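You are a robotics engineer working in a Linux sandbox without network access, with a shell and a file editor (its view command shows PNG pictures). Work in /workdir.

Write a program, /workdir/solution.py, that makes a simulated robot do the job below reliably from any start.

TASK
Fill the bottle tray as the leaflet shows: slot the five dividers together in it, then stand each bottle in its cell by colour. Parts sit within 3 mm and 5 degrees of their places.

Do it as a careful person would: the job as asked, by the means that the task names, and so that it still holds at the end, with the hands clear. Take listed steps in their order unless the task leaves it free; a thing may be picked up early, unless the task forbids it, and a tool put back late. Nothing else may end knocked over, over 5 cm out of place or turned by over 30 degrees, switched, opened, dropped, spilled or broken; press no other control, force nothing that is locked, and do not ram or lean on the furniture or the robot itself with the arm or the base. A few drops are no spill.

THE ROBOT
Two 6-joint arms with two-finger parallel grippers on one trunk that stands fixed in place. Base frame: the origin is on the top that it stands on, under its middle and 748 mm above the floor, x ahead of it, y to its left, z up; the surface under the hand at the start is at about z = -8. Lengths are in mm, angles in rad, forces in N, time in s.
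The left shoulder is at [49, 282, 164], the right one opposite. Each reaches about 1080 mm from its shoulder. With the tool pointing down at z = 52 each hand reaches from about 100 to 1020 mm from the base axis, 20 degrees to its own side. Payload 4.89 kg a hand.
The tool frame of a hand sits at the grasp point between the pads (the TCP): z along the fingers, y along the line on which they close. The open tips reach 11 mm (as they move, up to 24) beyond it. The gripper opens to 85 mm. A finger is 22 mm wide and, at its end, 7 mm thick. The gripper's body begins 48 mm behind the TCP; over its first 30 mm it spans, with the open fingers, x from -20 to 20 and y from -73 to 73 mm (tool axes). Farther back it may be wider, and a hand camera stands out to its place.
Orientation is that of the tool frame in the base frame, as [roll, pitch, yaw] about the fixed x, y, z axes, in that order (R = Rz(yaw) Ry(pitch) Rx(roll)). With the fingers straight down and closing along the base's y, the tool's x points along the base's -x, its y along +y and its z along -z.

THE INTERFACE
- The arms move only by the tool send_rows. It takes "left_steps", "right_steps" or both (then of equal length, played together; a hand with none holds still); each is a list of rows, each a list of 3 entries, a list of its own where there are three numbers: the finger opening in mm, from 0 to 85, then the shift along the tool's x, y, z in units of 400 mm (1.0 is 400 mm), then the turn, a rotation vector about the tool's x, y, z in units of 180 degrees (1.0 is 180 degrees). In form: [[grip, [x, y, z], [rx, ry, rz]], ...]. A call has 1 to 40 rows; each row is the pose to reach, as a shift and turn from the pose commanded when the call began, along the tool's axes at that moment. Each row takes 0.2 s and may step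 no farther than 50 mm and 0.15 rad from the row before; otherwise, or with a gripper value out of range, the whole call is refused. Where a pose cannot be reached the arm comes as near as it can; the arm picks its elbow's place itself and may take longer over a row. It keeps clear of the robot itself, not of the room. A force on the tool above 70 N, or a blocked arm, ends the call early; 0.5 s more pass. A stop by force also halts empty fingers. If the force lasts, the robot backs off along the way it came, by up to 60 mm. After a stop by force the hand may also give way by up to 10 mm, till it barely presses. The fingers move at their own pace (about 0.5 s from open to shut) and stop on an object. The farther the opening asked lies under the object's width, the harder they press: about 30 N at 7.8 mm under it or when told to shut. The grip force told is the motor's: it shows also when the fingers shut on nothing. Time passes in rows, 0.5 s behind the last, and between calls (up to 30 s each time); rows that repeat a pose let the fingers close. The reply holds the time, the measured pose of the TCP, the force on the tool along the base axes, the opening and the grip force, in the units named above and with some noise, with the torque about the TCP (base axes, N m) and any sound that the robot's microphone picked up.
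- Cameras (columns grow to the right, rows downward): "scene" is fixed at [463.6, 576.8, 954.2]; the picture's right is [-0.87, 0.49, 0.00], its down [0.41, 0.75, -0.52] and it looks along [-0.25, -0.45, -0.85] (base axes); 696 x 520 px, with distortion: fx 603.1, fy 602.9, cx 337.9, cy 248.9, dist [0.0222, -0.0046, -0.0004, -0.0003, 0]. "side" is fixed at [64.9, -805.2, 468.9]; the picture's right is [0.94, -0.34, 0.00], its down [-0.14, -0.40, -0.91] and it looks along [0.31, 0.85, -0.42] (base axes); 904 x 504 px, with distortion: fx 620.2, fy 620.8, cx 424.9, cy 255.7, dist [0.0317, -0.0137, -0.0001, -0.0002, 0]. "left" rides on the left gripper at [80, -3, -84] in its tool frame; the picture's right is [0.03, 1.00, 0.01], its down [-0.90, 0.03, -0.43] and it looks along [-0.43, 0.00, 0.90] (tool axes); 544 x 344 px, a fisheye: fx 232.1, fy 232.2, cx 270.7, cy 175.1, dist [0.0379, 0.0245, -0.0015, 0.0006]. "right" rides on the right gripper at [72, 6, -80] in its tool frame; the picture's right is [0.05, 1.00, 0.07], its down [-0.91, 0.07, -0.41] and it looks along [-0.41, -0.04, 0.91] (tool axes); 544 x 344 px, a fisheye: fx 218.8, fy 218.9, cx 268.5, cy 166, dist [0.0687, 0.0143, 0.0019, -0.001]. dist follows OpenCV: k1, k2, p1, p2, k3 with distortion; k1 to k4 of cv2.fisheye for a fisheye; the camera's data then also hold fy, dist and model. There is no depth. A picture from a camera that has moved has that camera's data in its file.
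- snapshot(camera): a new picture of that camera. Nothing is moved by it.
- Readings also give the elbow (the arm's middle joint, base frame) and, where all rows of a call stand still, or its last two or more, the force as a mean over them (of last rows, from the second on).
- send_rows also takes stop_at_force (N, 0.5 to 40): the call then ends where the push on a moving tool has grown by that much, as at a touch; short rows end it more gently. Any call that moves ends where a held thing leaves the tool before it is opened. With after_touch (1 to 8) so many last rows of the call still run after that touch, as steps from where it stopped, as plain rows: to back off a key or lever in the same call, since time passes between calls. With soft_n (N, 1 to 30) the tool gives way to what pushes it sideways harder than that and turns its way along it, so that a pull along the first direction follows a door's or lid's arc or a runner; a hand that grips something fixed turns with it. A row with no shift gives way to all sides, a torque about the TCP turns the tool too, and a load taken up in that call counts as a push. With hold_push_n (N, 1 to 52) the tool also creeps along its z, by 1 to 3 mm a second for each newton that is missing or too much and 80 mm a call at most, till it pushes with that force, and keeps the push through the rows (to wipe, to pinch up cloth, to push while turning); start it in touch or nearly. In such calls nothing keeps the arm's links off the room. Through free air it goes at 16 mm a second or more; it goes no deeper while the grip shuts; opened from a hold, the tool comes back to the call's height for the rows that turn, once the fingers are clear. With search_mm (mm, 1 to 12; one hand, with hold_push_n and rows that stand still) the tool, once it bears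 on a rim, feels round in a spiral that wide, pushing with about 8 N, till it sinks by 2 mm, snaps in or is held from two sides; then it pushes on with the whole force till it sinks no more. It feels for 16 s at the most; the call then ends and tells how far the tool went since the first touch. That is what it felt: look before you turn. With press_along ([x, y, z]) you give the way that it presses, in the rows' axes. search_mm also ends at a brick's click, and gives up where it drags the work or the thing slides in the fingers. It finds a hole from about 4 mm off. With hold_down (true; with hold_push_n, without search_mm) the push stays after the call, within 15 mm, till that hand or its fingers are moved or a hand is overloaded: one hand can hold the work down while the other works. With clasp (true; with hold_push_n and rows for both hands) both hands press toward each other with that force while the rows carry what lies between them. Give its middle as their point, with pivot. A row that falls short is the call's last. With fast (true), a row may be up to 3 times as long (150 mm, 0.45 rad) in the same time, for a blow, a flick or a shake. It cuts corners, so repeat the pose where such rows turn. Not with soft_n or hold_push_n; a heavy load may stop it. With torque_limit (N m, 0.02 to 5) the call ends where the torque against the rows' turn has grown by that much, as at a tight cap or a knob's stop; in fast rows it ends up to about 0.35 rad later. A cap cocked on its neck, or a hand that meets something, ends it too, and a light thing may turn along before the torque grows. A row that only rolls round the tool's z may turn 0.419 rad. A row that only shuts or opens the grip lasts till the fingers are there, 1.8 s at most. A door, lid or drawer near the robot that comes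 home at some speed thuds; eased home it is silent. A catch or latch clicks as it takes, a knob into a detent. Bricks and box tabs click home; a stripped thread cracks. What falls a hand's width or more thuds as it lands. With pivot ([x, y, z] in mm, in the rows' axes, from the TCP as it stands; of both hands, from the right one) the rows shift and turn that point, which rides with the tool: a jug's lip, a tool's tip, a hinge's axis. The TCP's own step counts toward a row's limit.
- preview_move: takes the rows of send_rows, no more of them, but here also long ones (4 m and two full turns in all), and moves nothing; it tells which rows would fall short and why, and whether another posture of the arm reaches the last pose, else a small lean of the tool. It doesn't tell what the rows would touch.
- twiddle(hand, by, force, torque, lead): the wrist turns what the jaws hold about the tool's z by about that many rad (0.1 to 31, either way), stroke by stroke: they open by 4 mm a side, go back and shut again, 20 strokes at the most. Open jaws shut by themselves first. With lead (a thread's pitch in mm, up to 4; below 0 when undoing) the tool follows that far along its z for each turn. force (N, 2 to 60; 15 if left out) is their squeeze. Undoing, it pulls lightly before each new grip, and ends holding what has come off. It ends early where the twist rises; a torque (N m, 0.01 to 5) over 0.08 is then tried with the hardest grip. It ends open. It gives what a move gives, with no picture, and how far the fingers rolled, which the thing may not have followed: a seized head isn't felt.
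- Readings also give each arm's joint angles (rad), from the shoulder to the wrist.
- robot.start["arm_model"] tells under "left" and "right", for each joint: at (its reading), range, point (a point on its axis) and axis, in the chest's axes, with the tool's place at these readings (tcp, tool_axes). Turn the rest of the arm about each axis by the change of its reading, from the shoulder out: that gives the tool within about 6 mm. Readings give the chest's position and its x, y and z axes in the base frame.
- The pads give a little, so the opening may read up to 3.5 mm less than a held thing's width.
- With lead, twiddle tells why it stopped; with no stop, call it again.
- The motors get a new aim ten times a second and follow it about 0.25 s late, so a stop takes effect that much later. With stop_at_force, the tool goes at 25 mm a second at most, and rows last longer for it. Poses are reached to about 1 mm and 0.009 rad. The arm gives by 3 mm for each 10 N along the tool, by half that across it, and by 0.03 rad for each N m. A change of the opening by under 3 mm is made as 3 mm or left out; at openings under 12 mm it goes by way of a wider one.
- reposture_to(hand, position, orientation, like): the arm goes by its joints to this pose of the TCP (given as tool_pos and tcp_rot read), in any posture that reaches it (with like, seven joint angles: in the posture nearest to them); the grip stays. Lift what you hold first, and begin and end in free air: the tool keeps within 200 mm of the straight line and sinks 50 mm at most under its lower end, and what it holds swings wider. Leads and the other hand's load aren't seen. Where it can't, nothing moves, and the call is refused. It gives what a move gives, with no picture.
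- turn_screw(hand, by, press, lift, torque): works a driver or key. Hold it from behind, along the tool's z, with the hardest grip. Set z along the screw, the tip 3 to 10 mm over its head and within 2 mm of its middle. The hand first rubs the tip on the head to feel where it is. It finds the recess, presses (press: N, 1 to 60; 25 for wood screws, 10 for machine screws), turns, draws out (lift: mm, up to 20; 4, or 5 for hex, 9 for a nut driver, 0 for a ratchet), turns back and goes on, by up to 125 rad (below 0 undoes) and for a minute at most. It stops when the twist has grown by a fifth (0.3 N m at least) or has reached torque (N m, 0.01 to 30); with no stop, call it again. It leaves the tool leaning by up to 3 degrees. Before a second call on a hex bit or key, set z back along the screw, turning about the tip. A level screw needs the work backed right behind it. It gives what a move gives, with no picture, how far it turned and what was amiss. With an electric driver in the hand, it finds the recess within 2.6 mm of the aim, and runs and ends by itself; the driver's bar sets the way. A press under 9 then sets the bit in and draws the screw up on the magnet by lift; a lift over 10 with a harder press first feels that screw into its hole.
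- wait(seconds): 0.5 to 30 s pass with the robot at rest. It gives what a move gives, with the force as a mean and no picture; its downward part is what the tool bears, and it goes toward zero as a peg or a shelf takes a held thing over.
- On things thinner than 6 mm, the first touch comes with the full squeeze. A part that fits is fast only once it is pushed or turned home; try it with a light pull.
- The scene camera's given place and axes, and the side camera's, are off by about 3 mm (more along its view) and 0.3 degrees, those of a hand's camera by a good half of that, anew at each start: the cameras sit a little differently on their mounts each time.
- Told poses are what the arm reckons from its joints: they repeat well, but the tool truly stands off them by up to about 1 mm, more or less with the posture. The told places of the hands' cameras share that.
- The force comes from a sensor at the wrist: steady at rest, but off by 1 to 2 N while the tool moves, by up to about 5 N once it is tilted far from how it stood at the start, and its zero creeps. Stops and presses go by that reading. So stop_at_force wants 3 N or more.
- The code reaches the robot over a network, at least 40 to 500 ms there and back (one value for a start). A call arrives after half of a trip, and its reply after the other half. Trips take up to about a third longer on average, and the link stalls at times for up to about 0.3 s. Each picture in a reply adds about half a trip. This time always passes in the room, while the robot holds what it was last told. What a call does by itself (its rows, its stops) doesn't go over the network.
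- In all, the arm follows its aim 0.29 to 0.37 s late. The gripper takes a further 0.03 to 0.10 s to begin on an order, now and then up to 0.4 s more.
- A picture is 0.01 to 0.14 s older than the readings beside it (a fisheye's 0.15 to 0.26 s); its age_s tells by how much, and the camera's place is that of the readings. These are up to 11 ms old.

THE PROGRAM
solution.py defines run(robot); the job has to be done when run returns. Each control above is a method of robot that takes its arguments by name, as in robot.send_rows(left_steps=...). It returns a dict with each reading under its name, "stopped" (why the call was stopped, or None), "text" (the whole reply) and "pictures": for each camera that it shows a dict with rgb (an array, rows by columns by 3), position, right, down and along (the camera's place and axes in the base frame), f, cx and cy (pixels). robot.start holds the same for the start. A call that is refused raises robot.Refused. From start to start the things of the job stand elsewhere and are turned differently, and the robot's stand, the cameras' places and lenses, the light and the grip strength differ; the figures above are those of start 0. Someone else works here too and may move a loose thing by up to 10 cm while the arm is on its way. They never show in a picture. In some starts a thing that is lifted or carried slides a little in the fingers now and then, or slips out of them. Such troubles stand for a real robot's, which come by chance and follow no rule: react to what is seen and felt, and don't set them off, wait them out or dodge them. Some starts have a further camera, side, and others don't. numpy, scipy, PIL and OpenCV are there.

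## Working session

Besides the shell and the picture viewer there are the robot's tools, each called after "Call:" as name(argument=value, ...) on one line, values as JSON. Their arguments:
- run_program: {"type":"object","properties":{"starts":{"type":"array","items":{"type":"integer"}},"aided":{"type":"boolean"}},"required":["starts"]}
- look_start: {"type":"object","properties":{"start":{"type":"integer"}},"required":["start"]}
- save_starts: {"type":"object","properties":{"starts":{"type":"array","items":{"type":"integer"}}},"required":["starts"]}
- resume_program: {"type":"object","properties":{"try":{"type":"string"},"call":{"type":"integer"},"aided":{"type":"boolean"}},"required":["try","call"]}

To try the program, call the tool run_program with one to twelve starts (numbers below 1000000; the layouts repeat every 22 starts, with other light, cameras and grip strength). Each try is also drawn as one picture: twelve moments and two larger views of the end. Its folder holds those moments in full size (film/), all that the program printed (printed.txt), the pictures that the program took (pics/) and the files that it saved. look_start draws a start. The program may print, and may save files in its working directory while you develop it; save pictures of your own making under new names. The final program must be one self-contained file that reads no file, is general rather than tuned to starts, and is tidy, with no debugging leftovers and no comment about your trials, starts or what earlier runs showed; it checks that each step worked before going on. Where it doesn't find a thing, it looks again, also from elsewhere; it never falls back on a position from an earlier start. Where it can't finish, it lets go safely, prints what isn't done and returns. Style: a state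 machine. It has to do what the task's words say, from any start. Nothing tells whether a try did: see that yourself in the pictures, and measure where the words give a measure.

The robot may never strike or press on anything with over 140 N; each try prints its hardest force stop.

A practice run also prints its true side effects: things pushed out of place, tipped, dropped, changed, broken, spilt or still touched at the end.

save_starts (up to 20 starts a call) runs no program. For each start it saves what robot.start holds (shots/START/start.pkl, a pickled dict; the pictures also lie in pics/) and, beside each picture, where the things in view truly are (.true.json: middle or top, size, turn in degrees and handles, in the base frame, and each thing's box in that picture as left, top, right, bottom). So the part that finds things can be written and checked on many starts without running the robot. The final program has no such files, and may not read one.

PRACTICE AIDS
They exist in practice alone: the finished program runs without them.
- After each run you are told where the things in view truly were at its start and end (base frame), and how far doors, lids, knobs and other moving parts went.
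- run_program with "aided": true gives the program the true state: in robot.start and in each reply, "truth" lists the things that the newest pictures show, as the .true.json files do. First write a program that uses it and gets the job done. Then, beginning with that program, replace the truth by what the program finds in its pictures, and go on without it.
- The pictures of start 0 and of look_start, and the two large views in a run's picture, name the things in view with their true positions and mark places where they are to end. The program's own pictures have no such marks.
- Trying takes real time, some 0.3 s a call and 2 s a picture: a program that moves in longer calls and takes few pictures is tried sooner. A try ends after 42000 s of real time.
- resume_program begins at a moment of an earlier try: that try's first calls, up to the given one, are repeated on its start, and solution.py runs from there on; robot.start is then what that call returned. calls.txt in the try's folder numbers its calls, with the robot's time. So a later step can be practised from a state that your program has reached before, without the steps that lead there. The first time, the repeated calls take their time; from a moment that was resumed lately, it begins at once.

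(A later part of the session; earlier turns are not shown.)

```bash
cd /workdir; ls runs | tail -30; cat runs/032_start459/printed.txt; cat runs/032_start446/printed.txt
```

```text
023_start125
023_start129
023_start133
023_start135
023_start137
023_start139
023_start143
024_start151
024_start154
024_start159
024_start163
026_start151
030_start151
031_start151
031_start173
031_start185
032_start440
032_start441
032_start442
032_start443
032_start444
032_start446
032_start447
032_start448
032_start450
032_start451
032_start452
032_start459
034_start446
035_start446
feel: the tray's floor was not felt where it was seen
put_down: the red bottle had to be put down
The tray is filled.
survey: stopped in row 6 (right hand): the arm was blocked; the commanded pose is now the measured one
The tray is filled.
```

View /workdir/runs/032_start459/film.png

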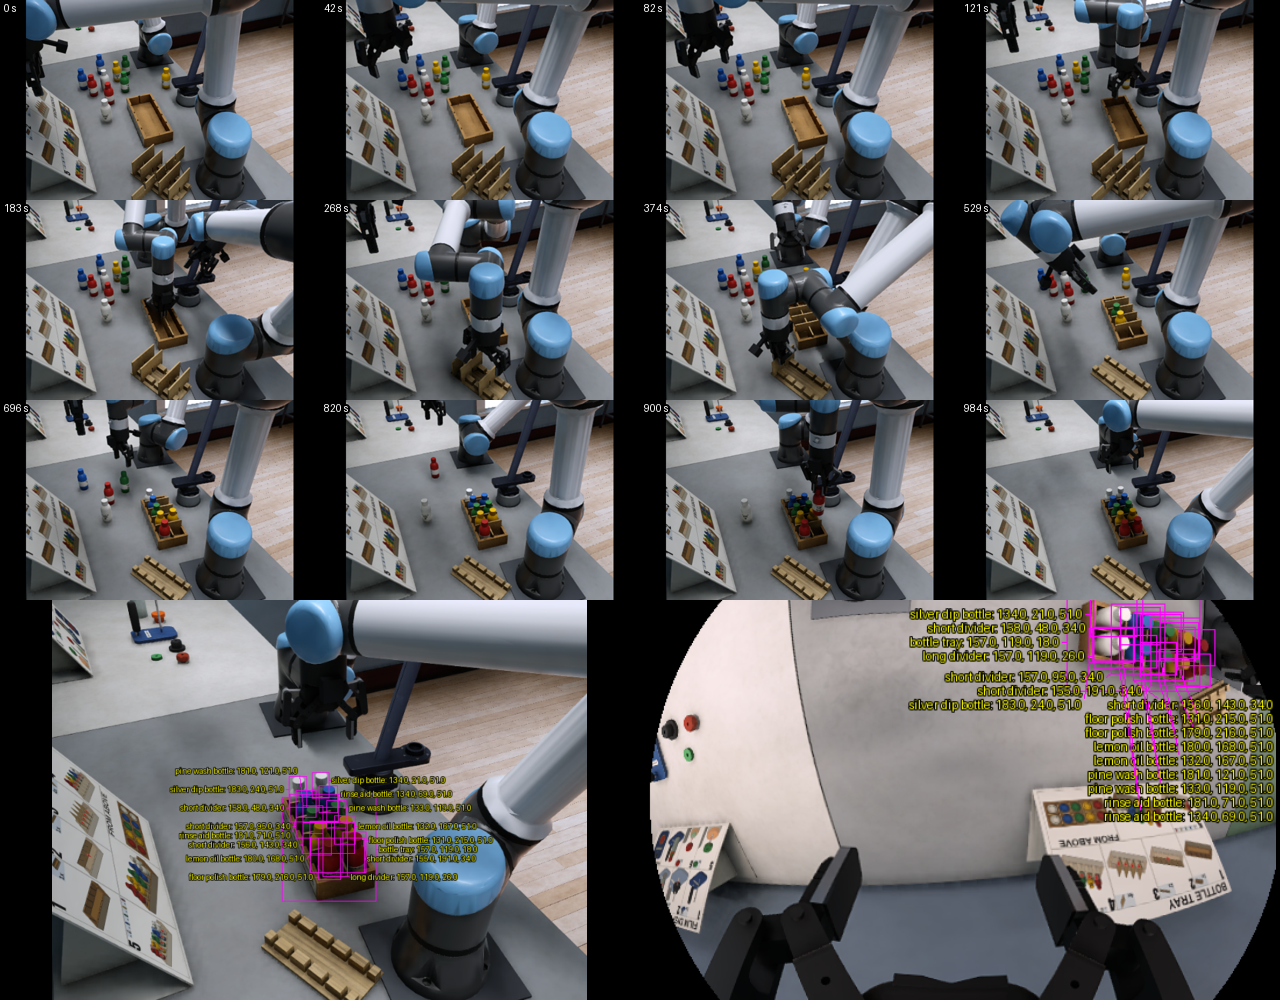

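```bash
cd /workdir; ls runs/032_start459 runs/032_start446; head -40 runs/032_start459/calls.txt | cut -c1-260; echo; head -20 runs/032_start446/calls.txt | cut -c1-260; cat dev/parts/00_head.py dev/parts/10_arm.py dev/parts/20_plan.py
```

```text
runs/032_start446:
calls.txt
film
film.png
pics
printed.txt
solution.py

runs/032_start459:
calls.txt
film
film.png
pics
printed.txt
solution.py
1 1.2 s send_rows
2 2.3 s send_rows
3 2.5 s preview_move
4 6.1 s send_rows
5 6.2 s snapshot
6 6.5 s preview_move
7 10.1 s send_rows
8 10.2 s snapshot
9 10.5 s preview_move
10 12.6 s send_rows
11 12.8 s snapshot
12 13.0 s preview_move
13 15.6 s send_rows
14 15.8 s snapshot
15 16.0 s preview_move
16 19.8 s send_rows
17 19.9 s snapshot
18 20.2 s preview_move
19 23.7 s send_rows
20 23.9 s snapshot
21 24.1 s preview_move
22 26.4 s send_rows
23 26.5 s snapshot
24 26.8 s preview_move
25 29.4 s send_rows
26 29.5 s snapshot
27 29.8 s snapshot
28 30.0 s snapshot
29 41.6 s preview_move
30 44.6 s send_rows
31 44.8 s snapshot
32 46.2 s send_rows
33 50.8 s send_rows
34 52.0 s send_rows
35 53.6 s send_rows
36 55.4 s send_rows
37 56.3 s send_rows
38 56.5 s preview_move
39 60.3 s send_rows
40 60.4 s snapshot

1 1.8 s send_rows
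2 3.6 s send_rows
3 3.8 s preview_move
4 7.6 s send_rows
5 7.7 s snapshot
6 8.0 s preview_move
7 11.7 s send_rows
8 11.8 s snapshot
9 12.1 s preview_move
10 14.0 s send_rows
11 15.0 s send_rows
12 16.2 s send_rows
13 16.4 s preview_move
14 20.0 s send_rows
15 20.2 s snapshot
16 20.4 s preview_move
17 24.1 s send_rows
18 24.2 s snapshot
19 24.5 s preview_move
20 26.7 s send_rows
"""Fill the bottle tray: the long divider, the four short ones, then the bottles by colour.

The things are found by fitting their known shapes to the edges in the pictures. A state
machine (Job) takes one part after the other from where it is to its place, and looks or
feels after every step. Lengths are in mm, angles in rad, forces in N. A pose is a 4 x 4
matrix; a part's own frame lies in the middle of its foot, x along its length and z up.
"""
import itertools

import cv2
import numpy as np
from scipy import ndimage
from scipy.spatial.transform import Rotation

HANDS = ("left", "right")
X, Y, Z = np.eye(3)

TRAY_HALF = np.array([127.0, 55.0])
TRAY_INNER = np.array([118.0, 46.0])
TRAY_HEIGHT = 46.0
TRAY_FLOOR = 4.0
GROOVES = (-72.0, -24.0, 24.0, 72.0)
GROOVE_MOUTH = 4.5
CELL_COLUMNS = (-96.0, -48.0, 0.0, 48.0, 96.0)
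CELL_ROWS = (24.0, -24.0)
COLOURS = ("red", "yellow", "green", "blue", "white")

SIZES = {"tray": (254.0, 110.0, 46.0), "long": (244.0, 4.0, 54.0), "short": (100.0, 4.0, 70.0),
         "bottle": (40.0, 40.0, 104.0), "rack": (90.0, 184.0, 28.0), "leaflet": (420.0, 2.0, 297.0)}
SLOTS = {"long": GROOVES, "short": (0.0,), "bottle": ()}
SLOT_DEPTH = 28.0
SLOT_GRIP = 48.0
RACK_FLOOR = 8.0
BOTTLE_HEIGHT = 104.0
BOTTLE_RADIUS = 20.0
CAP_RADIUS = 12.0
LEAFLET_LEAN, LEAFLET_FOOT = 0.54, 10.0
LEAFLET_DOTS = [(x, 0.0, z) for z in (74.5, 48.5) for x in (74.5, 100.5, 126.5, 152.5, 178.5)]


# ---------------------------------------------------------------------------- geometry

def unit(v):
    return v / (np.linalg.norm(v, axis=-1, keepdims=True) + 1e-12)


def dot(a, b):
    return np.sum(a * b, axis=-1)


def wrap(angle):
    return (angle + np.pi) % (2 * np.pi) - np.pi


def pose(shift=(0, 0, 0), turn=(0, 0, 0)):
    """The pose with this origin and this rotation vector."""
    T = np.eye(4)
    T[:3, :3] = Rotation.from_rotvec(turn).as_matrix()
    T[:3, 3] = shift
    return T


def inverse(T):
    return np.linalg.inv(T)


def apply(T, points):
    return np.asarray(points, float) @ T[:3, :3].T + T[:3, 3]


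def raised(T, by):
    return pose(Z * by) @ T


def turn_of(T):
    return Rotation.from_matrix(T[..., :3, :3]).as_rotvec()


def yaw_of(T):
    return np.arctan2(T[1, 0], T[0, 0])


def angle_between(a, b):
    return np.arccos(np.clip(dot(unit(a), unit(b)), -1, 1))


def tool_down(point, yaw, lean=0.0):
    """Fingers down at a point, the camera on the side that yaw names; lean raises the camera."""
    return pose(point, Z * yaw) @ pose(turn=X * np.pi) @ pose(turn=Y * lean)


def chain(a, b, radius, count):
    """Balls (x, y, z, radius) from a to b; a and b may be stacks of points."""
    a, b = np.broadcast_arrays(np.asarray(a, float), np.asarray(b, float))
    centres = a[..., None, :] + np.linspace(0, 1, count)[:, None] * (b - a)[..., None, :]
    return np.concatenate([centres, np.full(centres.shape[:-1] + (1,), float(radius))], -1)


def carried(poses, balls):
    """Balls given in a frame, at one pose of that frame or at a stack of them."""
    centres = balls[:, :3] @ np.swapaxes(poses[..., :3, :3], -1, -2) + poses[..., None, :3, 3]
    return np.concatenate([centres, np.broadcast_to(balls[:, 3:], centres.shape[:-1] + (1,))], -1)


def gap_to_balls(moving, fixed):
    """Least gap between each set in a stack of balls and the other balls."""
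    apart = np.linalg.norm(moving[..., :, None, :3] - fixed[..., None, :, :3], axis=-1)
    return (apart - moving[..., :, None, 3] - fixed[..., None, :, 3]).min(axis=(-1, -2))


def gap_to_box(moving, box):
    frame, half = box
    beyond = np.abs((moving[..., :3] - frame[:3, 3]) @ frame[:3, :3]) - half
    apart = np.linalg.norm(np.maximum(beyond, 0), axis=-1) + np.minimum(beyond.max(-1), 0)
    return (apart - moving[..., 3]).min(-1)


class Thing:
    """A thing on the table: its kind, its pose, a bottle's colour, and how sure it is which edge of a divider has the slots."""

    def __init__(self, kind, at, colour=None):
        self.kind, self.at, self.colour = kind, at, colour
        self.size, self.slot_evidence = np.array(SIZES[kind]), 1.0

    @property
    def name(self):
        return f"{self.colour} bottle" if self.colour else f"{self.kind} divider"

    @property
    def middle(self):
        return apply(self.at, Z * self.size[2] / 2)

    @property
    def top(self):
        return apply(self.at, Z * self.size[2])

    @property
    def tilt(self):
        return angle_between(self.at[:3, 2], Z)

    def boxes(self):
        """The boxes (frame, half sizes) that make up anything but a bottle."""
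        half = self.size / 2
        own = [(Z * half[2], half)]
        if self.kind == "tray":
            wall = (TRAY_HALF[0] - TRAY_INNER[0]) / 2
            own = [(Z * half[2] + side * axis * (half - wall), half + axis * (wall - half)) for axis in (X, Y) for side in (-1, 1)]
        elif self.kind == "rack":
            own = [((x, 0, half[2]), np.array([8.0, 86.0, half[2]])) for x in (-28, 28)]
            own.append((Z * RACK_FLOOR / 2, np.array([*half[:2], RACK_FLOOR / 2])))
        return [(self.at @ pose(centre), extent) for centre, extent in own]

    def covers(self, point, margin=0.0):
        """Whether a point lies over or under the thing's foot."""
        return bool((np.abs(apply(inverse(self.at), point)[:2]) < self.size[:2] / 2 + margin).all())

    def balls(self):
        """Balls that fill a bottle, or line a divider's lower edge and ends."""
        if self.kind == "bottle":
            own = np.vstack([chain(Z * 16, Z * 64, 21, 4), chain(Z * 88, Z * 93, 13, 2)])
        else:
            end, up = X * (self.size[0] / 2 - 2), Z * (self.size[2] - 2)
            own = np.vstack([chain(Z * 3 - end, Z * 3 + end, 4, int(self.size[0] / 12)),
                             chain(end + Z * 15, end + up, 4, 4), chain(Z * 15 - end, up - end, 4, 4)])
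        return carried(self.at, own)


# ---------------------------------------------------------------------------- the arms

UPPER_ARM, FOREARM, WRIST_LINK, TOOL_LENGTH = 425.0, 392.0, 100.0, 242.0
SHOULDER_OFFSET, WRIST_OFFSET = 138.0, 134.0
FINGER_REACH = 24.0
MAST = np.vstack([chain((0, 0, 20), (0, 0, 50), 46, 2), chain((20, 0, 92), (-90, 0, 92), 38, 4),
                  chain((0, 0, 120), (-170, 0, 820), 24, 22)])


def tip_reach(opening):
    """How far the fingertips stand out beyond the TCP."""
    return np.interp(opening, (0, 25, 45, 55, 70, 85), (FINGER_REACH, 23.7, 22.0, 20.3, 16.6, 11.0))


def tool_balls(opening):
    """The gripper with its camera, in the tool frame."""
    balls = [chain((0, 0, -95), (0, 0, -215), 41, 4), [(-42, 0, -102, 28), (88, 0, -98, 27), (58, 0, -112, 14)]]
    tip = tip_reach(opening)
    for side in (-1, 1):
        pad = side * (opening / 2 + 7)
        balls += [chain((x, pad, tip - 8), (x, pad, tip - 34), 8, 3) for x in (-4, 4)]
        balls.append(chain((0, side * (opening / 2 + 15), tip - 51), (0, side * 52, -72), 17, 4))
        balls.append([(0, side * 25, -68, 23), (0, side * 52, -88, 21)])
    return np.vstack(balls)


class Arm:
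    """Kinematics of one arm, elbow up; the left arm is the right one's mirror image."""

    def __init__(self, hand, start):
        model = start["arm_model"][hand]
        self.hand = hand
        self.base = np.array(model["point"][0]) + np.array(start["chest position"])
        self.side = 1.0 if hand == "right" else -1.0
        self.limits = np.delete(np.array(model["range"]), 2, axis=0)

    def wrist_frame(self, points, pointing):
        """Wrist centres, the arm's forward and sideways axes, and the wrist link's direction."""
        wrist = points - TOOL_LENGTH * pointing
        flat = (wrist - self.base)[:, :2]
        offset = np.arcsin(np.minimum(WRIST_OFFSET / (np.linalg.norm(flat, axis=1) + 1e-9), 1))
        heading = np.arctan2(flat[:, 1], flat[:, 0]) - self.side * offset
        forward = np.stack([np.cos(heading), np.sin(heading), 0 * heading], -1)
        across = np.cross(Z, forward)
        return wrist, forward, self.side * across, unit(np.cross(pointing, across))

    def solve(self, poses):
        """Joint angles, whether they can be had, and the links' balls for a stack of poses."""
        pointing, tool_x = poses[:, :3, 2], poses[:, :3, 0]
        wrist, forward, inward, link = self.wrist_frame(poses[:, :3, 3], pointing)
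        end = wrist - WRIST_LINK * link - self.base
        out, up = dot(end, forward), end[:, 2]
        bend = (out ** 2 + up ** 2 - UPPER_ARM ** 2 - FOREARM ** 2) / (2 * UPPER_ARM * FOREARM)
        elbow = np.arccos(np.clip(bend, -1, 1))
        lift = np.arctan2(out, up) - np.arctan2(FOREARM * np.sin(elbow), UPPER_ARM + FOREARM * np.cos(elbow))
        joints = np.stack([
            self.side * np.arctan2(forward[:, 1], forward[:, 0]), lift, elbow,
            lift + elbow + np.arctan2(link[:, 2], dot(link, forward)),
            np.arccos(np.clip(dot(pointing, inward), -1, 1)),
            self.side * np.arctan2(-dot(tool_x, np.cross(pointing, link)), -dot(tool_x, link))], -1)
        possible = ((joints > self.limits[:, 0] + 0.06) & (joints < self.limits[:, 1] - 0.06)).all(1)
        possible &= (elbow > 0.22) & (dot(wrist - self.base, forward) > 90) & (np.sin(joints[:, 4]) > 0.3)

        joint = self.base + UPPER_ARM * (np.sin(lift)[:, None] * forward + np.cos(lift)[:, None] * Z)
        fore = self.base + out[:, None] * forward + up[:, None] * Z
        upper = np.concatenate([
            chain(self.base - Z * 120 + 0 * inward, self.base + Z * 15, 63, 4),
            chain(self.base + 90 * inward, self.base + SHOULDER_OFFSET * inward, 88, 3),
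            chain(self.base + SHOULDER_OFFSET * inward, joint + SHOULDER_OFFSET * inward, 52, 10)], 1)
        middle = np.concatenate([chain(joint + 20 * inward, joint + 160 * inward, 60, 4),
                                 chain(joint + 7 * inward, fore + 7 * inward, 42, 10)], 1)
        lower = np.concatenate([chain(fore - 12 * inward, fore + WRIST_OFFSET * inward, 43, 4),
                                chain(wrist - 115 * link, wrist, 43, 4),
                                chain(wrist - 22 * pointing, wrist, 43, 1)], 1)
        return joints, possible, (upper, middle, lower)

    def balls(self, at, opening):
        return np.vstack([part[0] for part in self.solve(at[None])[2]] + [carried(at, tool_balls(opening))])

    def poses_along(self, points, first, last, share):
        """Poses at the points that turn from the first to the last within the wrist's range."""
        pointing = unit(first[:3, 2] + share[:, None] * (last[:3, 2] - first[:3, 2]))
        rolls = self.side * self.solve(np.stack([first, last]))[0][:, 5]
        roll = (rolls[0] + share * (rolls[1] - rolls[0]))[:, None]
        link = self.wrist_frame(points, pointing)[3]
        tool_x = -link * np.cos(roll) - np.cross(pointing, link) * np.sin(roll)
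        poses = np.tile(np.eye(4), (len(points), 1, 1))
        poses[:, :3] = np.stack([tool_x, np.cross(pointing, tool_x), pointing, points], -1)
        return poses


# ---------------------------------------------------------------------------- free ways

ROW_SHIFT, ROW_TURN = 42.0, 0.135
ROBOT_MARGIN = 8.0
CLEARANCE = 18.0
NO_REACH = -999.0


class Space:
    """What one arm has to keep clear of, with its opening and its load (balls, tool frame)."""

    def __init__(self, arm, now, opening, table, things, robot_balls, load=None):
        self.arm, self.table, self.robot_balls = arm, table, np.vstack([MAST, robot_balls])
        self.tool = tool_balls(opening) if load is None else np.vstack([tool_balls(opening), load])
        self.boxes = [box for thing in things if thing.kind != "bottle" for box in self.boxes_of(thing)]
        self.bottles = [thing.balls() for thing in things if thing.kind == "bottle"]
        self.shoulder_gaps = np.minimum(self.gaps_to_things(arm.solve(now[None])[2][0][:, 4:], []) - 4, 0)

    @staticmethod
    def boxes_of(thing):
        """A thing's boxes; the leaflet also has its prop, and behind that the wall."""
        if thing.kind != "leaflet":
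            return thing.boxes()
        foot = pose(thing.at[:3, 3], Z * yaw_of(thing.at))
        rear = apply(foot, [(-210, 200, 0), (210, 200, 0)])[:, 0].max()
        return thing.boxes() + [(foot @ pose((0, 135, 45)), np.array([205.0, 65, 55])),
                                (foot @ pose((0, 165, 100)), np.array([205.0, 35, 110])),
                                (pose((rear + 160, 0, 0)), np.array([100.0, 3000, 3000]))]

    def gaps_to_things(self, balls, boxes):
        gaps = [gap_to_box(balls, box) for box in boxes] + [gap_to_balls(balls, bottle) for bottle in self.bottles]
        return np.stack(gaps + [(balls[..., 2] - balls[..., 3]).min(1) - self.table], -1)

    def gaps(self, poses):
        """At each pose, the gap to each obstacle. The shoulder may stay as near to a thing as it is now."""
        _, possible, (upper, middle, lower) = self.arm.solve(poses)
        upper, middle, lower = upper[possible], middle[possible], lower[possible]
        tool = carried(poses[possible], self.tool)
        hand = np.concatenate([lower, tool], 1)
        moving = np.concatenate([middle, hand], 1)
        gaps = np.column_stack([
            gap_to_balls(hand, upper) - ROBOT_MARGIN, gap_to_balls(tool, middle),
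            gap_to_balls(np.concatenate([upper, moving], 1), self.robot_balls) - ROBOT_MARGIN,
            self.gaps_to_things(upper[:, 4:], []) - self.shoulder_gaps, self.gaps_to_things(moving, self.boxes)])
        result = np.full((len(poses), gaps.shape[1]), NO_REACH)
        result[possible] = gaps
        return result

    def room(self, poses):
        """The least gap at each pose."""
        poses = np.array(poses)
        return np.concatenate([[]] + [self.gaps(poses[k:k + 100]).min(1) for k in range(0, len(poses), 100)])

    def ground_tracks(self, a, b):
        """Ways from a to b as seen from above: straight, round the arm's base, and bowed."""
        share = np.linspace(0, 1, 41)[:, None]
        centre = self.arm.base[:2]
        straight = a + share * (b - a)
        polar = np.array([(np.hypot(*p), np.arctan2(p[1], p[0])) for p in (a - centre, b - centre)])
        radius, angle = (polar[0] + share * (polar[1] - polar[0])).T
        outward = np.stack([np.cos(angle), np.sin(angle)], -1)
        bow = np.sin(np.pi * share)
        aside = unit(np.array([a[1] - b[1], b[0] - a[0]]))
        return ([straight] + [centre + (radius[:, None] + by * bow) * outward for by in (0, 80)]
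                + [straight + by * bow * aside for by in (70, -70, 160, -160)])

    def way_over(self, first, last, track, height):
        """Up to the height, along the track while turning, and down: poses one row apart."""
        lower, upper = np.maximum([first[2, 3], last[2, 3]], height)
        length = np.hypot(np.linalg.norm(np.diff(track, axis=0), axis=1).sum(), upper - lower)
        joints = self.arm.solve(np.stack([first, last]))[0]
        turn = abs(np.diff(joints[:, 5] - joints[:, 0])[0]) + angle_between(first[:3, 2], last[:3, 2])
        share = np.linspace(0, 1, int(max(length / ROW_SHIFT, turn / ROW_TURN)) + 2)
        along = [np.interp(share, np.linspace(0, 1, len(track)), track[:, k]) for k in (0, 1)]
        level = self.arm.poses_along(np.stack(along + [lower + share * (upper - lower)], -1), first, last, share)
        return np.array(line(first, level[0]) + list(level[1:]) + line(level[-1], last))

    def way_out(self, at):
        """The pose itself or, if that is cramped, a roomier one a short way up and aside."""
        steps = [np.array([20 * np.cos(angle), 20 * np.sin(angle), 15]) for angle in np.arange(8) * np.pi / 4]
        rooms = np.min([self.room([pose(times * step) @ at for step in steps]) for times in (1, 2, 3)], axis=0)
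        return pose(3 * steps[rooms.argmax()]) @ at if self.room([at])[0] < min(rooms.max(), 2 * CLEARANCE) else at

    def route(self, first, last):
        """A free way between two poses, or None."""
        way = self.plain_route(first, last)
        if way is None and self.room([last])[0] > -ROBOT_MARGIN:
            way = self.plain_route(self.way_out(first), self.way_out(last))
            return None if way is None else np.array([self.way_out(first), *way, last])
        return way

    def plain_route(self, first, last):
        """The shortest free way up, over and down, if possible above the bottles' height; or None."""
        ends = self.gaps(np.stack([first, last]))
        if ends[1, 0] == NO_REACH:
            return None
        tool = carried(np.stack([first, last]), self.tool)
        depth = (np.array([first[2, 3], last[2, 3]]) - (tool[..., 2] - tool[..., 3]).min(1)).max()
        over = self.table + BOTTLE_HEIGHT + CLEARANCE + 2 + depth
        heights = [over + rise for rise in (0, 45, 100, 170, 250, -40, -90)]
        if np.linalg.norm((first - last)[:2, 3]) < 30:
            heights.insert(0, self.table)
        best, best_spare = None, -CLEARANCE
        for height in heights:
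            tracks = self.ground_tracks(first[:2, 3], last[:2, 3])
            for way in sorted((self.way_over(first, last, track, height) for track in tracks), key=len):
                away = np.stack([np.linalg.norm(way[:, :2, 3] - end[:2, 3], axis=1) for end in (first, last)])
                eased = ends[:, None] - 2 + away[..., None] * np.where(ends[:, None] == NO_REACH, 10.0, 0.1)
                wanted, gaps = np.minimum(eased.min(0), CLEARANCE), self.gaps(way)
                spare = (gaps - wanted).min()
                if spare >= 0:
                    return way
                if spare > best_spare and (gaps >= np.minimum(wanted, 2)).all():
                    best, best_spare = way, spare
        return best


def line(first, last, shift=ROW_SHIFT, turn=ROW_TURN):
    """Poses on the straight way from the first (left out) to the last."""
    step = inverse(first) @ last
    move, twist = step[:3, 3], turn_of(step)
    count = max(1, int(np.ceil(max(np.linalg.norm(move) / shift, np.linalg.norm(twist) / turn) - 1e-6)))
    return [first @ pose(move * k / count, twist * k / count) for k in range(1, count + 1)]


class Driver:
    """Talks to the robot in base-frame poses and keeps its newest readings."""

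    def __init__(self, robot):
        self.robot = robot
        self.reading = dict(robot.start)
        self.aim = {hand: self.at(hand) for hand in HANDS}
        self.opening = {hand: min(85.0, self.width(hand)) for hand in HANDS}

    def at(self, hand):
        T = pose(self.reading[hand + "_tool_pos"])
        T[:3, :3] = Rotation.from_euler("xyz", self.reading[hand + "_tcp_rot"]).as_matrix()
        return T

    def width(self, hand):
        return self.reading[hand + "_grip_width"]

    def rows(self, hand, poses, unwound=False):
        """The poses as rows; unwound, their turns run on past a half turn."""
        steps = inverse(self.aim[hand]) @ np.array(poses)
        turns = turn_of(steps) / np.pi
        for before, turn in zip(turns, turns[1:]) if unwound else ():
            turn -= 2 * unit(turn) * (np.linalg.norm(turn - before) > 1)
        return {hand + "_steps": [[float(self.opening[hand]), (step[:3, 3] / 400).tolist(), turn.tolist()]
                                  for step, turn in zip(steps, turns)]}

    def reaches(self, hand, way):
        """Whether the robot expects to get through these poses."""
        picked = np.unique(np.linspace(0, len(way) - 1, 40).round().astype(int))
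        return "fall short" not in self.robot.preview_move(**self.rows(hand, way[picked], unwound=True))["text"]

    def follow(self, hand, way, row=49.0, **options):
        """Moves the hand through the poses, no more than so far a row; returns why it stopped early, or None."""
        poses = []
        for target in way:
            poses += line(poses[-1] if poses else self.aim[hand], target, row, 0.148)
        for first in range(0, len(poses), 40):
            part = poses[first:first + 40]
            reply = self.robot.send_rows(**self.rows(hand, part), **options)
            self.reading.update(reply)
            stop = reply["stopped"] or ("out of reach" if "out of reach" in reply["text"] else None)
            self.aim[hand] = self.at(hand) if stop or "hold_push_n" in options else part[-1]
            if stop:
                return stop
        return None

    def settle(self, hand, goal):
        """Moves straight to a near pose and takes out what the arm falls short of it."""
        for _ in range(3):
            self.aim[hand] = self.at(hand)
            miss = inverse(self.aim[hand]) @ goal
            if np.linalg.norm(miss[:3, 3]) < 0.35 and np.linalg.norm(turn_of(miss)) < 0.003:
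                break
            stop = self.follow(hand, [goal], row=20.0)
            if stop:
                return stop
        return None

    def grip(self, hand, opening):
        self.opening[hand] = opening
        self.follow(hand, [self.aim[hand]])
        return self.width(hand)

    def picture(self, camera):
        return self.robot.snapshot(camera=camera)["pictures"][camera]
```

```bash
cd /workdir; ls runs/032_start459/pics | head -40; cat dev/parts/60_bench.py dev/parts/70_hands.py; cat dev/mont.py
```

```text
000_left.json
000_left.png
000_right.json
000_right.png
000_scene.json
000_scene.png
000_side.json
000_side.png
006_left.json
006_left.png
009_left.json
009_left.png
013_left.json
013_left.png
016_left.json
016_left.png
020_right.json
020_right.png
023_right.json
023_right.png
027_right.json
027_right.png
030_right.json
030_right.png
031_scene.json
031_scene.png
032_side.json
032_side.png
036_left.json
036_left.png
047_left.json
047_left.png
051_left.json
051_left.png
054_left.json
054_left.png
058_left.json
058_left.png
061_right.json
061_right.png


# ---------------------------------------------------------------------------- what is where

STOCK = {("short", None): len(GROOVES), ("long", None): 1, **{("bottle", colour): len(CELL_ROWS) for colour in COLOURS}}
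RESTING_DOUBT = {"bottle": (2, 2, 0, 0, 0, 0), "short": (3, 1.5, 0, 0, 0, 0.02), "long": (4, 1.5, 0, 0, 0, 0.015)}
MOST_RETAKES = 3
TILTED_DOUBT = {"bottle": (0.7, 3, 2, 0.04, 0.01, 0), "short": (1.5, 0.2, 1.5, 0.004, 0.02, 0.004),
                "long": (2, 0.2, 1.5, 0.004, 0.01, 0.003)}


def area_round(point, reach):
    return point[:2] - reach, point[:2] + reach


def tiles(area):
    """Overlapping pieces of an area, each small enough to search for a fallen part."""
    counts = np.ceil((area[1] - area[0] - 120) / 401).astype(int)
    step = (area[1] - area[0] - 120) / counts
    return [(area[0] + step * index, area[0] + step * index + step + 120) for index in np.ndindex(*counts)]


class Place:
    """Where a part belongs, in the tray's frame, and the part that has been put there."""

    def __init__(self, kind, at, colour=None):
        self.wants = Thing(kind, at, colour)
        self.part, self.retakes = None, 0

    @property
    def given_up(self):
        return self.retakes > MOST_RETAKES

    def vacate(self):
        """Takes the part as not in place, so that it is put anew; after too many tries it is left as it is."""
        self.retakes += 1
        if not self.given_up:
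            self.part = None


class Bench:
    """What is known of the things: the tray with its places, the loose parts and the fixtures."""

    def __init__(self, cameras):
        self.mounts = {camera: np.zeros(6) for camera in cameras}
        self.table, self.table_felt = -5.0, False
        self.tray = self.rack = self.leaflet = None
        self.stock, self.loose = dict(STOCK), []
        self.places = [Place("long", pose(Z * TRAY_FLOOR))]
        self.places += [Place("short", pose((x, 0, TRAY_FLOOR), Z * np.pi / 2)) for x in GROOVES]

    def things(self):
        placed = [place.part for place in self.places]
        return [thing for thing in [self.tray, self.rack, self.leaflet] + placed + self.loose if thing]

    def goal(self, place):
        return self.tray.at @ place.wants.at

    def knows_cells(self):
        return any(place.wants.colour for place in self.places)

    def missing(self, kind, colour):
        return self.stock[kind, colour] - sum((thing.kind, thing.colour) == (kind, colour) for thing in self.things())

    def complete(self):
        return bool(self.tray) and self.knows_cells() and not any(self.missing(*sort) for sort in STOCK)

    def write_off(self):
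        """Goes on without the parts that cannot be found."""
        self.stock = {sort: count - self.missing(*sort) for sort, count in self.stock.items()}

    def rests(self, part):
        """Whether a loose part stands as it was set out: a bottle on the table, a divider in the rack."""
        foot = self.table + RACK_FLOOR * (part.kind != "bottle")
        return part.tilt < 0.06 and abs(part.at[2, 3] - foot) < 4 and not self.tray.covers(part.middle)

    def sits_in(self, part, place):
        """Whether a part has entered a place, even if it is not yet right in it."""
        off = inverse(self.goal(place)) @ part.at
        if part.kind == "short":
            return abs(off[1, 0]) < 0.1 and part.tilt < 0.5 and np.hypot(off[0, 3] / 2, off[1, 3]) < 6 and off[2, 3] < SLOT_GRIP
        square = part.kind == "bottle" or abs(off[1, 0]) < 0.1
        return square and part.tilt < 0.25 and np.hypot(*off[:2, 3]) < 6 and off[2, 3] < 40

    def due(self):
        """The parts for the leaflet's first open step, each with its possible places; fallen ones go first, then the back row."""
        steps = [[place for place in step if not place.part] for step in (self.places[:1], self.places[1:5], self.places[5:])]
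        choices = []
        for part in self.loose:
            places = [place for place in next(filter(None, steps), []) if place.wants.name == part.name]
            if places:
                choices.append((part, [place for place in places if self.sits_in(part, place)] or places))
        return sorted(choices, key=lambda choice: (self.rests(choice[0]), self.places.index(choice[1][0]) // 5))

    def fill(self, place, part):
        place.part, part.at = part, self.goal(place)

    def doubt(self, part):
        """Forgets a fallen part that may have been touched, so that it is looked for anew."""
        if part in self.loose and not self.rests(part):
            self.loose.remove(part)

    def put_tray(self, at):
        """Takes the tray, which is alike from both sides, with its front as it was or toward the robot."""
        front = yaw_of(self.tray.at) if self.tray else -np.pi / 2
        self.tray = Thing("tray", at @ pose(turn=Z * np.pi * (abs(wrap(yaw_of(at) - front)) > np.pi / 2)))
        for place in self.places:
            if place.part:
                self.fill(place, place.part)

    def round_tray(self, at, extra=()):
        """The other things, were the tray at this pose."""
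        inside = [Thing(p.wants.kind, at @ p.wants.at) for p in self.places if p.part]
        return inside + self.loose + list(extra)

    def track_tray(self, views, area, held=()):
        """Fits the tray where it was, or else looks for it in the area; tells whether it was seen."""
        at = self.tray and self.tray.at
        for _ in range(2):
            if at is not None:
                tray = Thing("tray", raised(at, self.table - at[2, 3]))
                if Fit(tray, views, self.round_tray(tray.at, held), (2, 2, 0, 0, 0, 0.015), reach=6).holds(0.6, 30):
                    self.put_tray(tray.at)
                    return True
            at = find_tray(views, area, self.table, lambda guess: self.round_tray(guess, held))
            if at is None:
                break
            if not self.tray:
                self.table = at[2, 3]
        return False

    def match_views(self, views, held):
        """Makes the further views agree with the first on where the tray is."""
        tray = Thing("tray", self.tray.at)
        mounts = {view.camera: view.detach() for view in views[1:]}
        Fit(tray, views, self.round_tray(tray.at, held), (2, 2, 0, 0, 0, 0.01), reach=4.5, mounts=mounts)
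        self.put_tray(tray.at)

    def raise_table(self, by):
        self.table += by
        for thing in self.things():
            thing.at = raised(thing.at, by)

    def calibrate(self, views):
        """Fits the cameras' mounts along with the tray, and also the table's height unless that has been felt."""
        tray, doubt = Thing("tray", self.tray.at), (2, 2, 0 if self.table_felt else 3, 0, 0, 0.01)
        before = {camera: mount.copy() for camera, mount in self.mounts.items()}
        if Fit(tray, views, self.round_tray(tray.at), doubt, mounts=self.mounts).holds(0.8, 200):
            self.raise_table(tray.at[2, 3] - self.table)
            self.put_tray(tray.at)
            return True
        for camera, mount in before.items():
            self.mounts[camera][:] = mount
        return False

    def read_leaflet(self, views, area):
        self.leaflet = self.leaflet or find_leaflet(views, area, self.table, self.things())
        colours = self.leaflet and not self.knows_cells() and read_leaflet(self.leaflet, views, self.things())
        if colours:
            cells = itertools.product(CELL_ROWS, CELL_COLUMNS)
            self.places += [Place("bottle", pose((x, y, TRAY_FLOOR)), colour) for (y, x), colour in zip(cells, colours)]

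    def refit(self, part, views):
        if part.tilt < 0.06:
            return Fit(part, views, self.things(), RESTING_DOUBT[part.kind], Z * part.size[2], reach=6)
        return Fit(part, views, self.things(), TILTED_DOUBT[part.kind], Z * part.size[2] / 2, reach=6)

    def verify(self, places, views, off_centre):
        """Empties the places whose part is not seen there, or is a bottle too far off centre; tells whether all was well."""
        self.track_tray(views, area_round(self.tray.middle, 260))
        filled = [place for place in places if place.part and not place.given_up]
        for place in filled:
            part, fit = place.part, self.refit(place.part, views)
            astray = fit.holds() and part.kind == "bottle" and np.hypot(*fit.state[:2]) > off_centre
            if astray or fit.count >= 30 and fit.support < 0.4:
                place.vacate()
                self.loose += [part] * bool(astray and not place.part)
            else:
                part.at = fit.start
        return all(place.part for place in filled)

    def is_free(self, part):
        """Whether a part that stands here would be clear of the tray and of the known parts."""
        if self.tray and self.tray.covers(part.middle, 5):
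            return False
        return not any(other.covers(part.middle, 14) or part.covers(other.middle, 14) for other in self.loose)

    def free_spots(self):
        """Spots on the table round the tray, the freest first."""
        spots = np.array([(x, self.tray.middle[1] + y, self.table) for x in range(160, 480, 40) for y in range(-400, 401, 40)])
        return spots[np.argsort(depth_in(self.things(), spots + 20 * Z))][:40]

    def update(self, views, area, sureness=0.8, spared=()):
        """Refits the loose parts in the area but the spared, forgets those that have gone, and looks whether missing ones stand there."""
        for part in list(self.loose):
            if part not in spared and (part.middle[:2] > area[0]).all() and (part.middle[:2] < area[1]).all():
                fit = self.refit(part, views)
                if not fit.holds(0.5):
                    part.at = fit.start
                    if fit.count >= 40:
                        self.loose.remove(part)
        for kind in RESTING_DOUBT:
            if any(self.missing(*sort) for sort in STOCK if sort[0] == kind):
                guesses = [part for part in find_standing(kind, views, area, self.table) if self.missing(kind, part.colour)]
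                fits = [self.refit(part, views) for part in guesses if self.is_free(part)]
                for fit in sorted(fits, key=lambda fit: -fit.support):
                    part = fit.thing
                    if self.missing(kind, part.colour) and self.is_free(part):
                        again = self.refit(part, views)
                        if again.holds(sureness, 40) and again.end_support > sureness - 0.5:
                            self.adopt(part, views)
        self.place_rack()

    def sightings(self, views, area):
        """For each sort of part that is missing, its best fit in the area, however it may lie."""
        lost = [Thing(kind, np.eye(4), colour) for kind, colour in STOCK if self.missing(kind, colour)]
        return [fit for part in lost for fit in find_fallen(part, views, area, self.table, self.things())[:1]]

    def check_slots(self, part, views):
        """Tells whether a divider's slots are on the edge where they were thought to be; if not, turns its frame over."""
        evidence = part.slot_evidence + slot_evidence(part, views, self.things())
        part.slot_evidence = abs(evidence)
        if evidence < 0:
            part.at = part.at @ pose(Z * part.size[2], X * np.pi)
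        return evidence >= 0

    def adopt(self, part, views):
        """Takes a part as found, loose or right in a place; a tilted bottle's frame is turned so that its y is level."""
        if part.kind == "bottle" and part.tilt > 0.01:
            part.at = part.at @ pose(turn=Z * np.arctan2(part.at[2, 1], part.at[2, 0]))
        self.check_slots(part, views)
        for place in self.places:
            home = Thing(place.wants.kind, self.goal(place), place.wants.colour)
            if not place.part and home.name == part.name and self.sits_in(part, place) and part.tilt < 0.035:
                if np.linalg.norm(part.middle - home.middle) < 1.5:
                    return self.fill(place, part)
        self.loose.append(part)

    def place_rack(self):
        shorts = [part for part in self.loose if part.kind == "short" and self.rests(part)]
        if len(shorts) == len(GROOVES) and np.ptp([part.middle @ shorts[0].at[:3, 0] for part in shorts]) < 12:
            middle = np.mean([part.middle for part in shorts], axis=0)
            self.rack = Thing("rack", pose((*middle[:2], self.table), Z * yaw_of(shorts[0].at)))


# ---------------------------------------------------------------------------- both hands

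SAFE_HEIGHT = 365.0
ARM_CLEARANCE = 35.0
HAND_CAMERA = np.array([78.0, 0.0, -82.0])


class Setback(Exception):
    """A step did not go as planned."""


class NoWay(Setback):
    """A hand cannot get to where it should."""


def other_hand(hand):
    return HANDS[hand == "left"]


def viewpoint(point, bearing, slant, distance):
    """A tool pose whose camera looks at the point from that bearing, slant from the upright, and distance."""
    eye = apply(pose(point, Z * bearing), distance * np.array([np.sin(slant), 0, np.cos(slant)]))
    return tool_down(eye, bearing, 0.35 - slant) @ pose(-HAND_CAMERA)


class Hands(Driver):
    """Moves the arms about among the things and each other, and takes the pictures."""

    def __init__(self, robot, bench):
        super().__init__(robot)
        self.bench = bench
        self.arms = {hand: Arm(hand, robot.start) for hand in HANDS}
        self.load = dict.fromkeys(HANDS)

    def nearest_first(self, point):
        return sorted(HANDS, key=lambda hand: np.linalg.norm(point - self.arms[hand].base))

    def holds(self, hand):
        return bool(self.load[hand]) and self.width(hand) > 1.8

    def balls(self, hand, at=None):
        """The arm with its load, as it stands or at that pose."""
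        at = self.at(hand) if at is None else at
        load = [carried(at, self.load[hand].balls())] if self.load[hand] else []
        return np.vstack([self.arms[hand].balls(at, self.width(hand))] + load)

    def view(self, camera):
        balls = [self.arms[hand].solve(self.at(hand)[None])[2][0][0] if hand == camera
                 else self.arms[hand].balls(self.at(hand), self.width(hand)) for hand in HANDS]
        gripper = (self.at(camera), self.width(camera)) if camera in HANDS else ()
        return View(camera, self.picture(camera), self.bench.mounts[camera], self.bench.table, np.vstack(balls), *gripper)

    def fixed_views(self):
        return [self.view(camera) for camera in self.bench.mounts if camera not in HANDS]

    def space(self, hand, alone=False, opening=None, without=None):
        """The hand's free space as it is, or empty at that opening; alone, the other arm is taken to give way."""
        robot_balls = self.balls(other_hand(hand))[:4 if alone else None]
        things = [thing for thing in self.bench.things() if thing is not without]
        load = self.load[hand].balls() if self.load[hand] and opening is None else None
        opening = max(self.opening[hand], self.width(hand)) if opening is None else opening
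        return Space(self.arms[hand], self.at(hand), opening, self.bench.table, things, robot_balls, load)

    def move(self, hand, way, **options):
        stop = self.follow(hand, way, **options)
        if stop:
            raise Setback(stop)

    def way_to(self, hand, goal):
        """A way to the goal that is free and that the arm can take, or None."""
        way = self.space(hand).route(self.aim[hand], goal)
        return way if way is not None and self.reaches(hand, way) else None

    def go(self, hand, goal, then=()):
        """Takes the hand to the goal; first the other arm makes room for this way and for the poses to come."""
        way = self.space(hand, alone=True).route(self.aim[hand], goal)
        if way is not None:
            ahead = np.vstack([self.balls(hand, at) for at in [goal, *then]])
            self.make_room(other_hand(hand), ahead, np.vstack([self.balls(hand, at) for at in way[::3]]))
            way = self.way_to(hand, goal)
        if way is None or gap_to_balls(ahead, self.balls(other_hand(hand))) < 4:
            raise NoWay("there is no free way")
        self.move(hand, way)

    def make_room(self, hand, ahead, passed):
        """Parks the hand with its arm as clear as it gets of the balls where the other arm will be, or will pass."""
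        def clearance(at):
            own = self.balls(hand, at)[4:]
            return sum(weight * min(gap_to_balls(own, balls), ARM_CLEARANCE) for weight, balls in ((0.75, ahead), (0.25, passed)))

        now = clearance(self.at(hand))
        if now == ARM_CLEARANCE or self.load[hand]:
            return
        arm = self.arms[hand]
        spots = [tool_down((*(arm.base[:2] + radius * np.array([np.cos(heading), arm.side * np.sin(heading)])), height), np.pi)
                 for height in (420, 560) for heading in (0.55, 0.8, 0.3, 1.1, 0.0, -0.4, -0.8) for radius in (355, 280, 480)]
        scores = [clearance(at) if room > 3 else now for at, room in zip(spots, self.space(hand).room(spots))]
        for k in np.argsort(np.negative(scores), kind="stable")[:8]:
            way = self.way_to(hand, spots[k]) if scores[k] > now else None
            if way is not None:
                self.move(hand, way)
                return

    def try_go(self, hand, goal, then=()):
        try:
            self.go(hand, goal, then)
        except NoWay:
            return False
        return True

    def look_from(self, hand, station):
        """The view from that pose, in a list that is empty if the hand cannot get there."""
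        return [self.view(hand)] if self.try_go(hand, station) else []

    def stations(self, hand, point, distance, turn):
        """Poses round a point for the hand to look from, as steep and as near to that distance as it can get."""
        bearings = np.linspace(-np.pi, np.pi, 12, endpoint=False) + turn
        rings = np.array([[viewpoint(point, bearing, slant, distance + farther) for bearing in bearings]
                          for farther in (0, 90) for slant in (0.42, 0.75)])
        space = self.space(hand, alone=True)
        free = np.array([space.room(ring) > 3 for ring in rings]) & (rings[..., 2, 3] > self.bench.table + 145)
        stations = rings[free.argmax(0), np.arange(len(bearings))][free.any(0)]
        return stations[np.argsort(self.arms[hand].solve(stations)[0][:, 5])]

    def look_round(self, point, distance, count, hand=None, turn=0.0):
        """Views of a point from up to so many sides, by that hand or else by the one that gets farthest round it."""
        choices = [(each, self.stations(each, point, distance, turn)) for each in self.nearest_first(point) if hand in (each, None)]
        hand, stations = max(choices, key=lambda choice: len(choice[1]))
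        chosen = np.unique(((np.arange(count) + 0.5) / count * len(stations)).astype(int))[:len(stations)]
        return [view for station in stations[chosen] for view in self.look_from(hand, station)]

    def watch(self, hand, part, poses):
        """Brings the hand's camera to where it sees the part's face while the other hand is at these poses."""
        busy = np.vstack([self.balls(other_hand(hand), at) for at in poses])
        screen = self.arms[other_hand(hand)].balls(poses[0], 20.0)
        stations = np.array([self.aim[hand]] + [
            viewpoint(part.middle, bearing, slant, distance) for distance in (270, 350) for slant in (0.75, 0.95)
            for bearing in yaw_of(part.at) + np.linspace(0, 2 * np.pi, 12, endpoint=False)])
        eyes = stations[:, :3, :3] @ HAND_CAMERA + stations[:, :3, 3]
        rays, distances = unit(eyes - part.middle), np.linalg.norm(eyes - part.middle, axis=1)
        facing = np.hypot(*rays[:, :2].T) if part.kind == "bottle" else np.abs(rays @ part.at[:3, 1])
        off_axis = angle_between(-rays, stations[:, :3, 2] - 0.36 * stations[:, :3, 0])
        costs = distances / 100 - 6 * facing + 1.5 * (np.arange(len(eyes)) > 0)
        costs += np.linalg.norm(eyes - self.arms[hand].base, axis=1) / 400
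        good = (self.space(hand).room(stations) > 3) & (facing > 0.3) & (off_axis < 0.45) & (distances < 500)
        good &= (gap_to_balls(chain(eyes, part.middle + 90 * rays, 20, 8), screen) > 0) & (stations[:, 2, 3] > self.bench.table + 145)
        for k in [k for k in np.argsort(costs) if good[k] and gap_to_balls(self.balls(hand, stations[k]), busy) > 15][:4]:
            way = self.way_to(hand, stations[k]) if k else []
            if way is not None:
                self.move(hand, way)
                return True
        return False
import cv2,numpy as np,sys
def mont(ims,cols=2,scale=1.0,out='/workdir/dev/m1.png'):
    ims=[cv2.imread(i) if isinstance(i,str) else i for i in ims]
    ims=[cv2.resize(i,None,fx=scale,fy=scale,interpolation=cv2.INTER_CUBIC if scale>1 else cv2.INTER_AREA) for i in ims]
    ims=[i if i.ndim==3 else cv2.cvtColor(i,cv2.COLOR_GRAY2BGR) for i in ims]
    H=max(i.shape[0] for i in ims);W=max(i.shape[1] for i in ims)
    rows=(len(ims)+cols-1)//cols
    M=np.zeros((H*rows,W*cols,3),np.uint8)
    for k,i in enumerate(ims): M[k//cols*H:k//cols*H+i.shape[0],k%cols*W:k%cols*W+i.shape[1]]=i
    cv2.imwrite(out,M)
if __name__=='__main__':
    mont(sys.argv[3:],int(sys.argv[1]),float(sys.argv[2]))
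```

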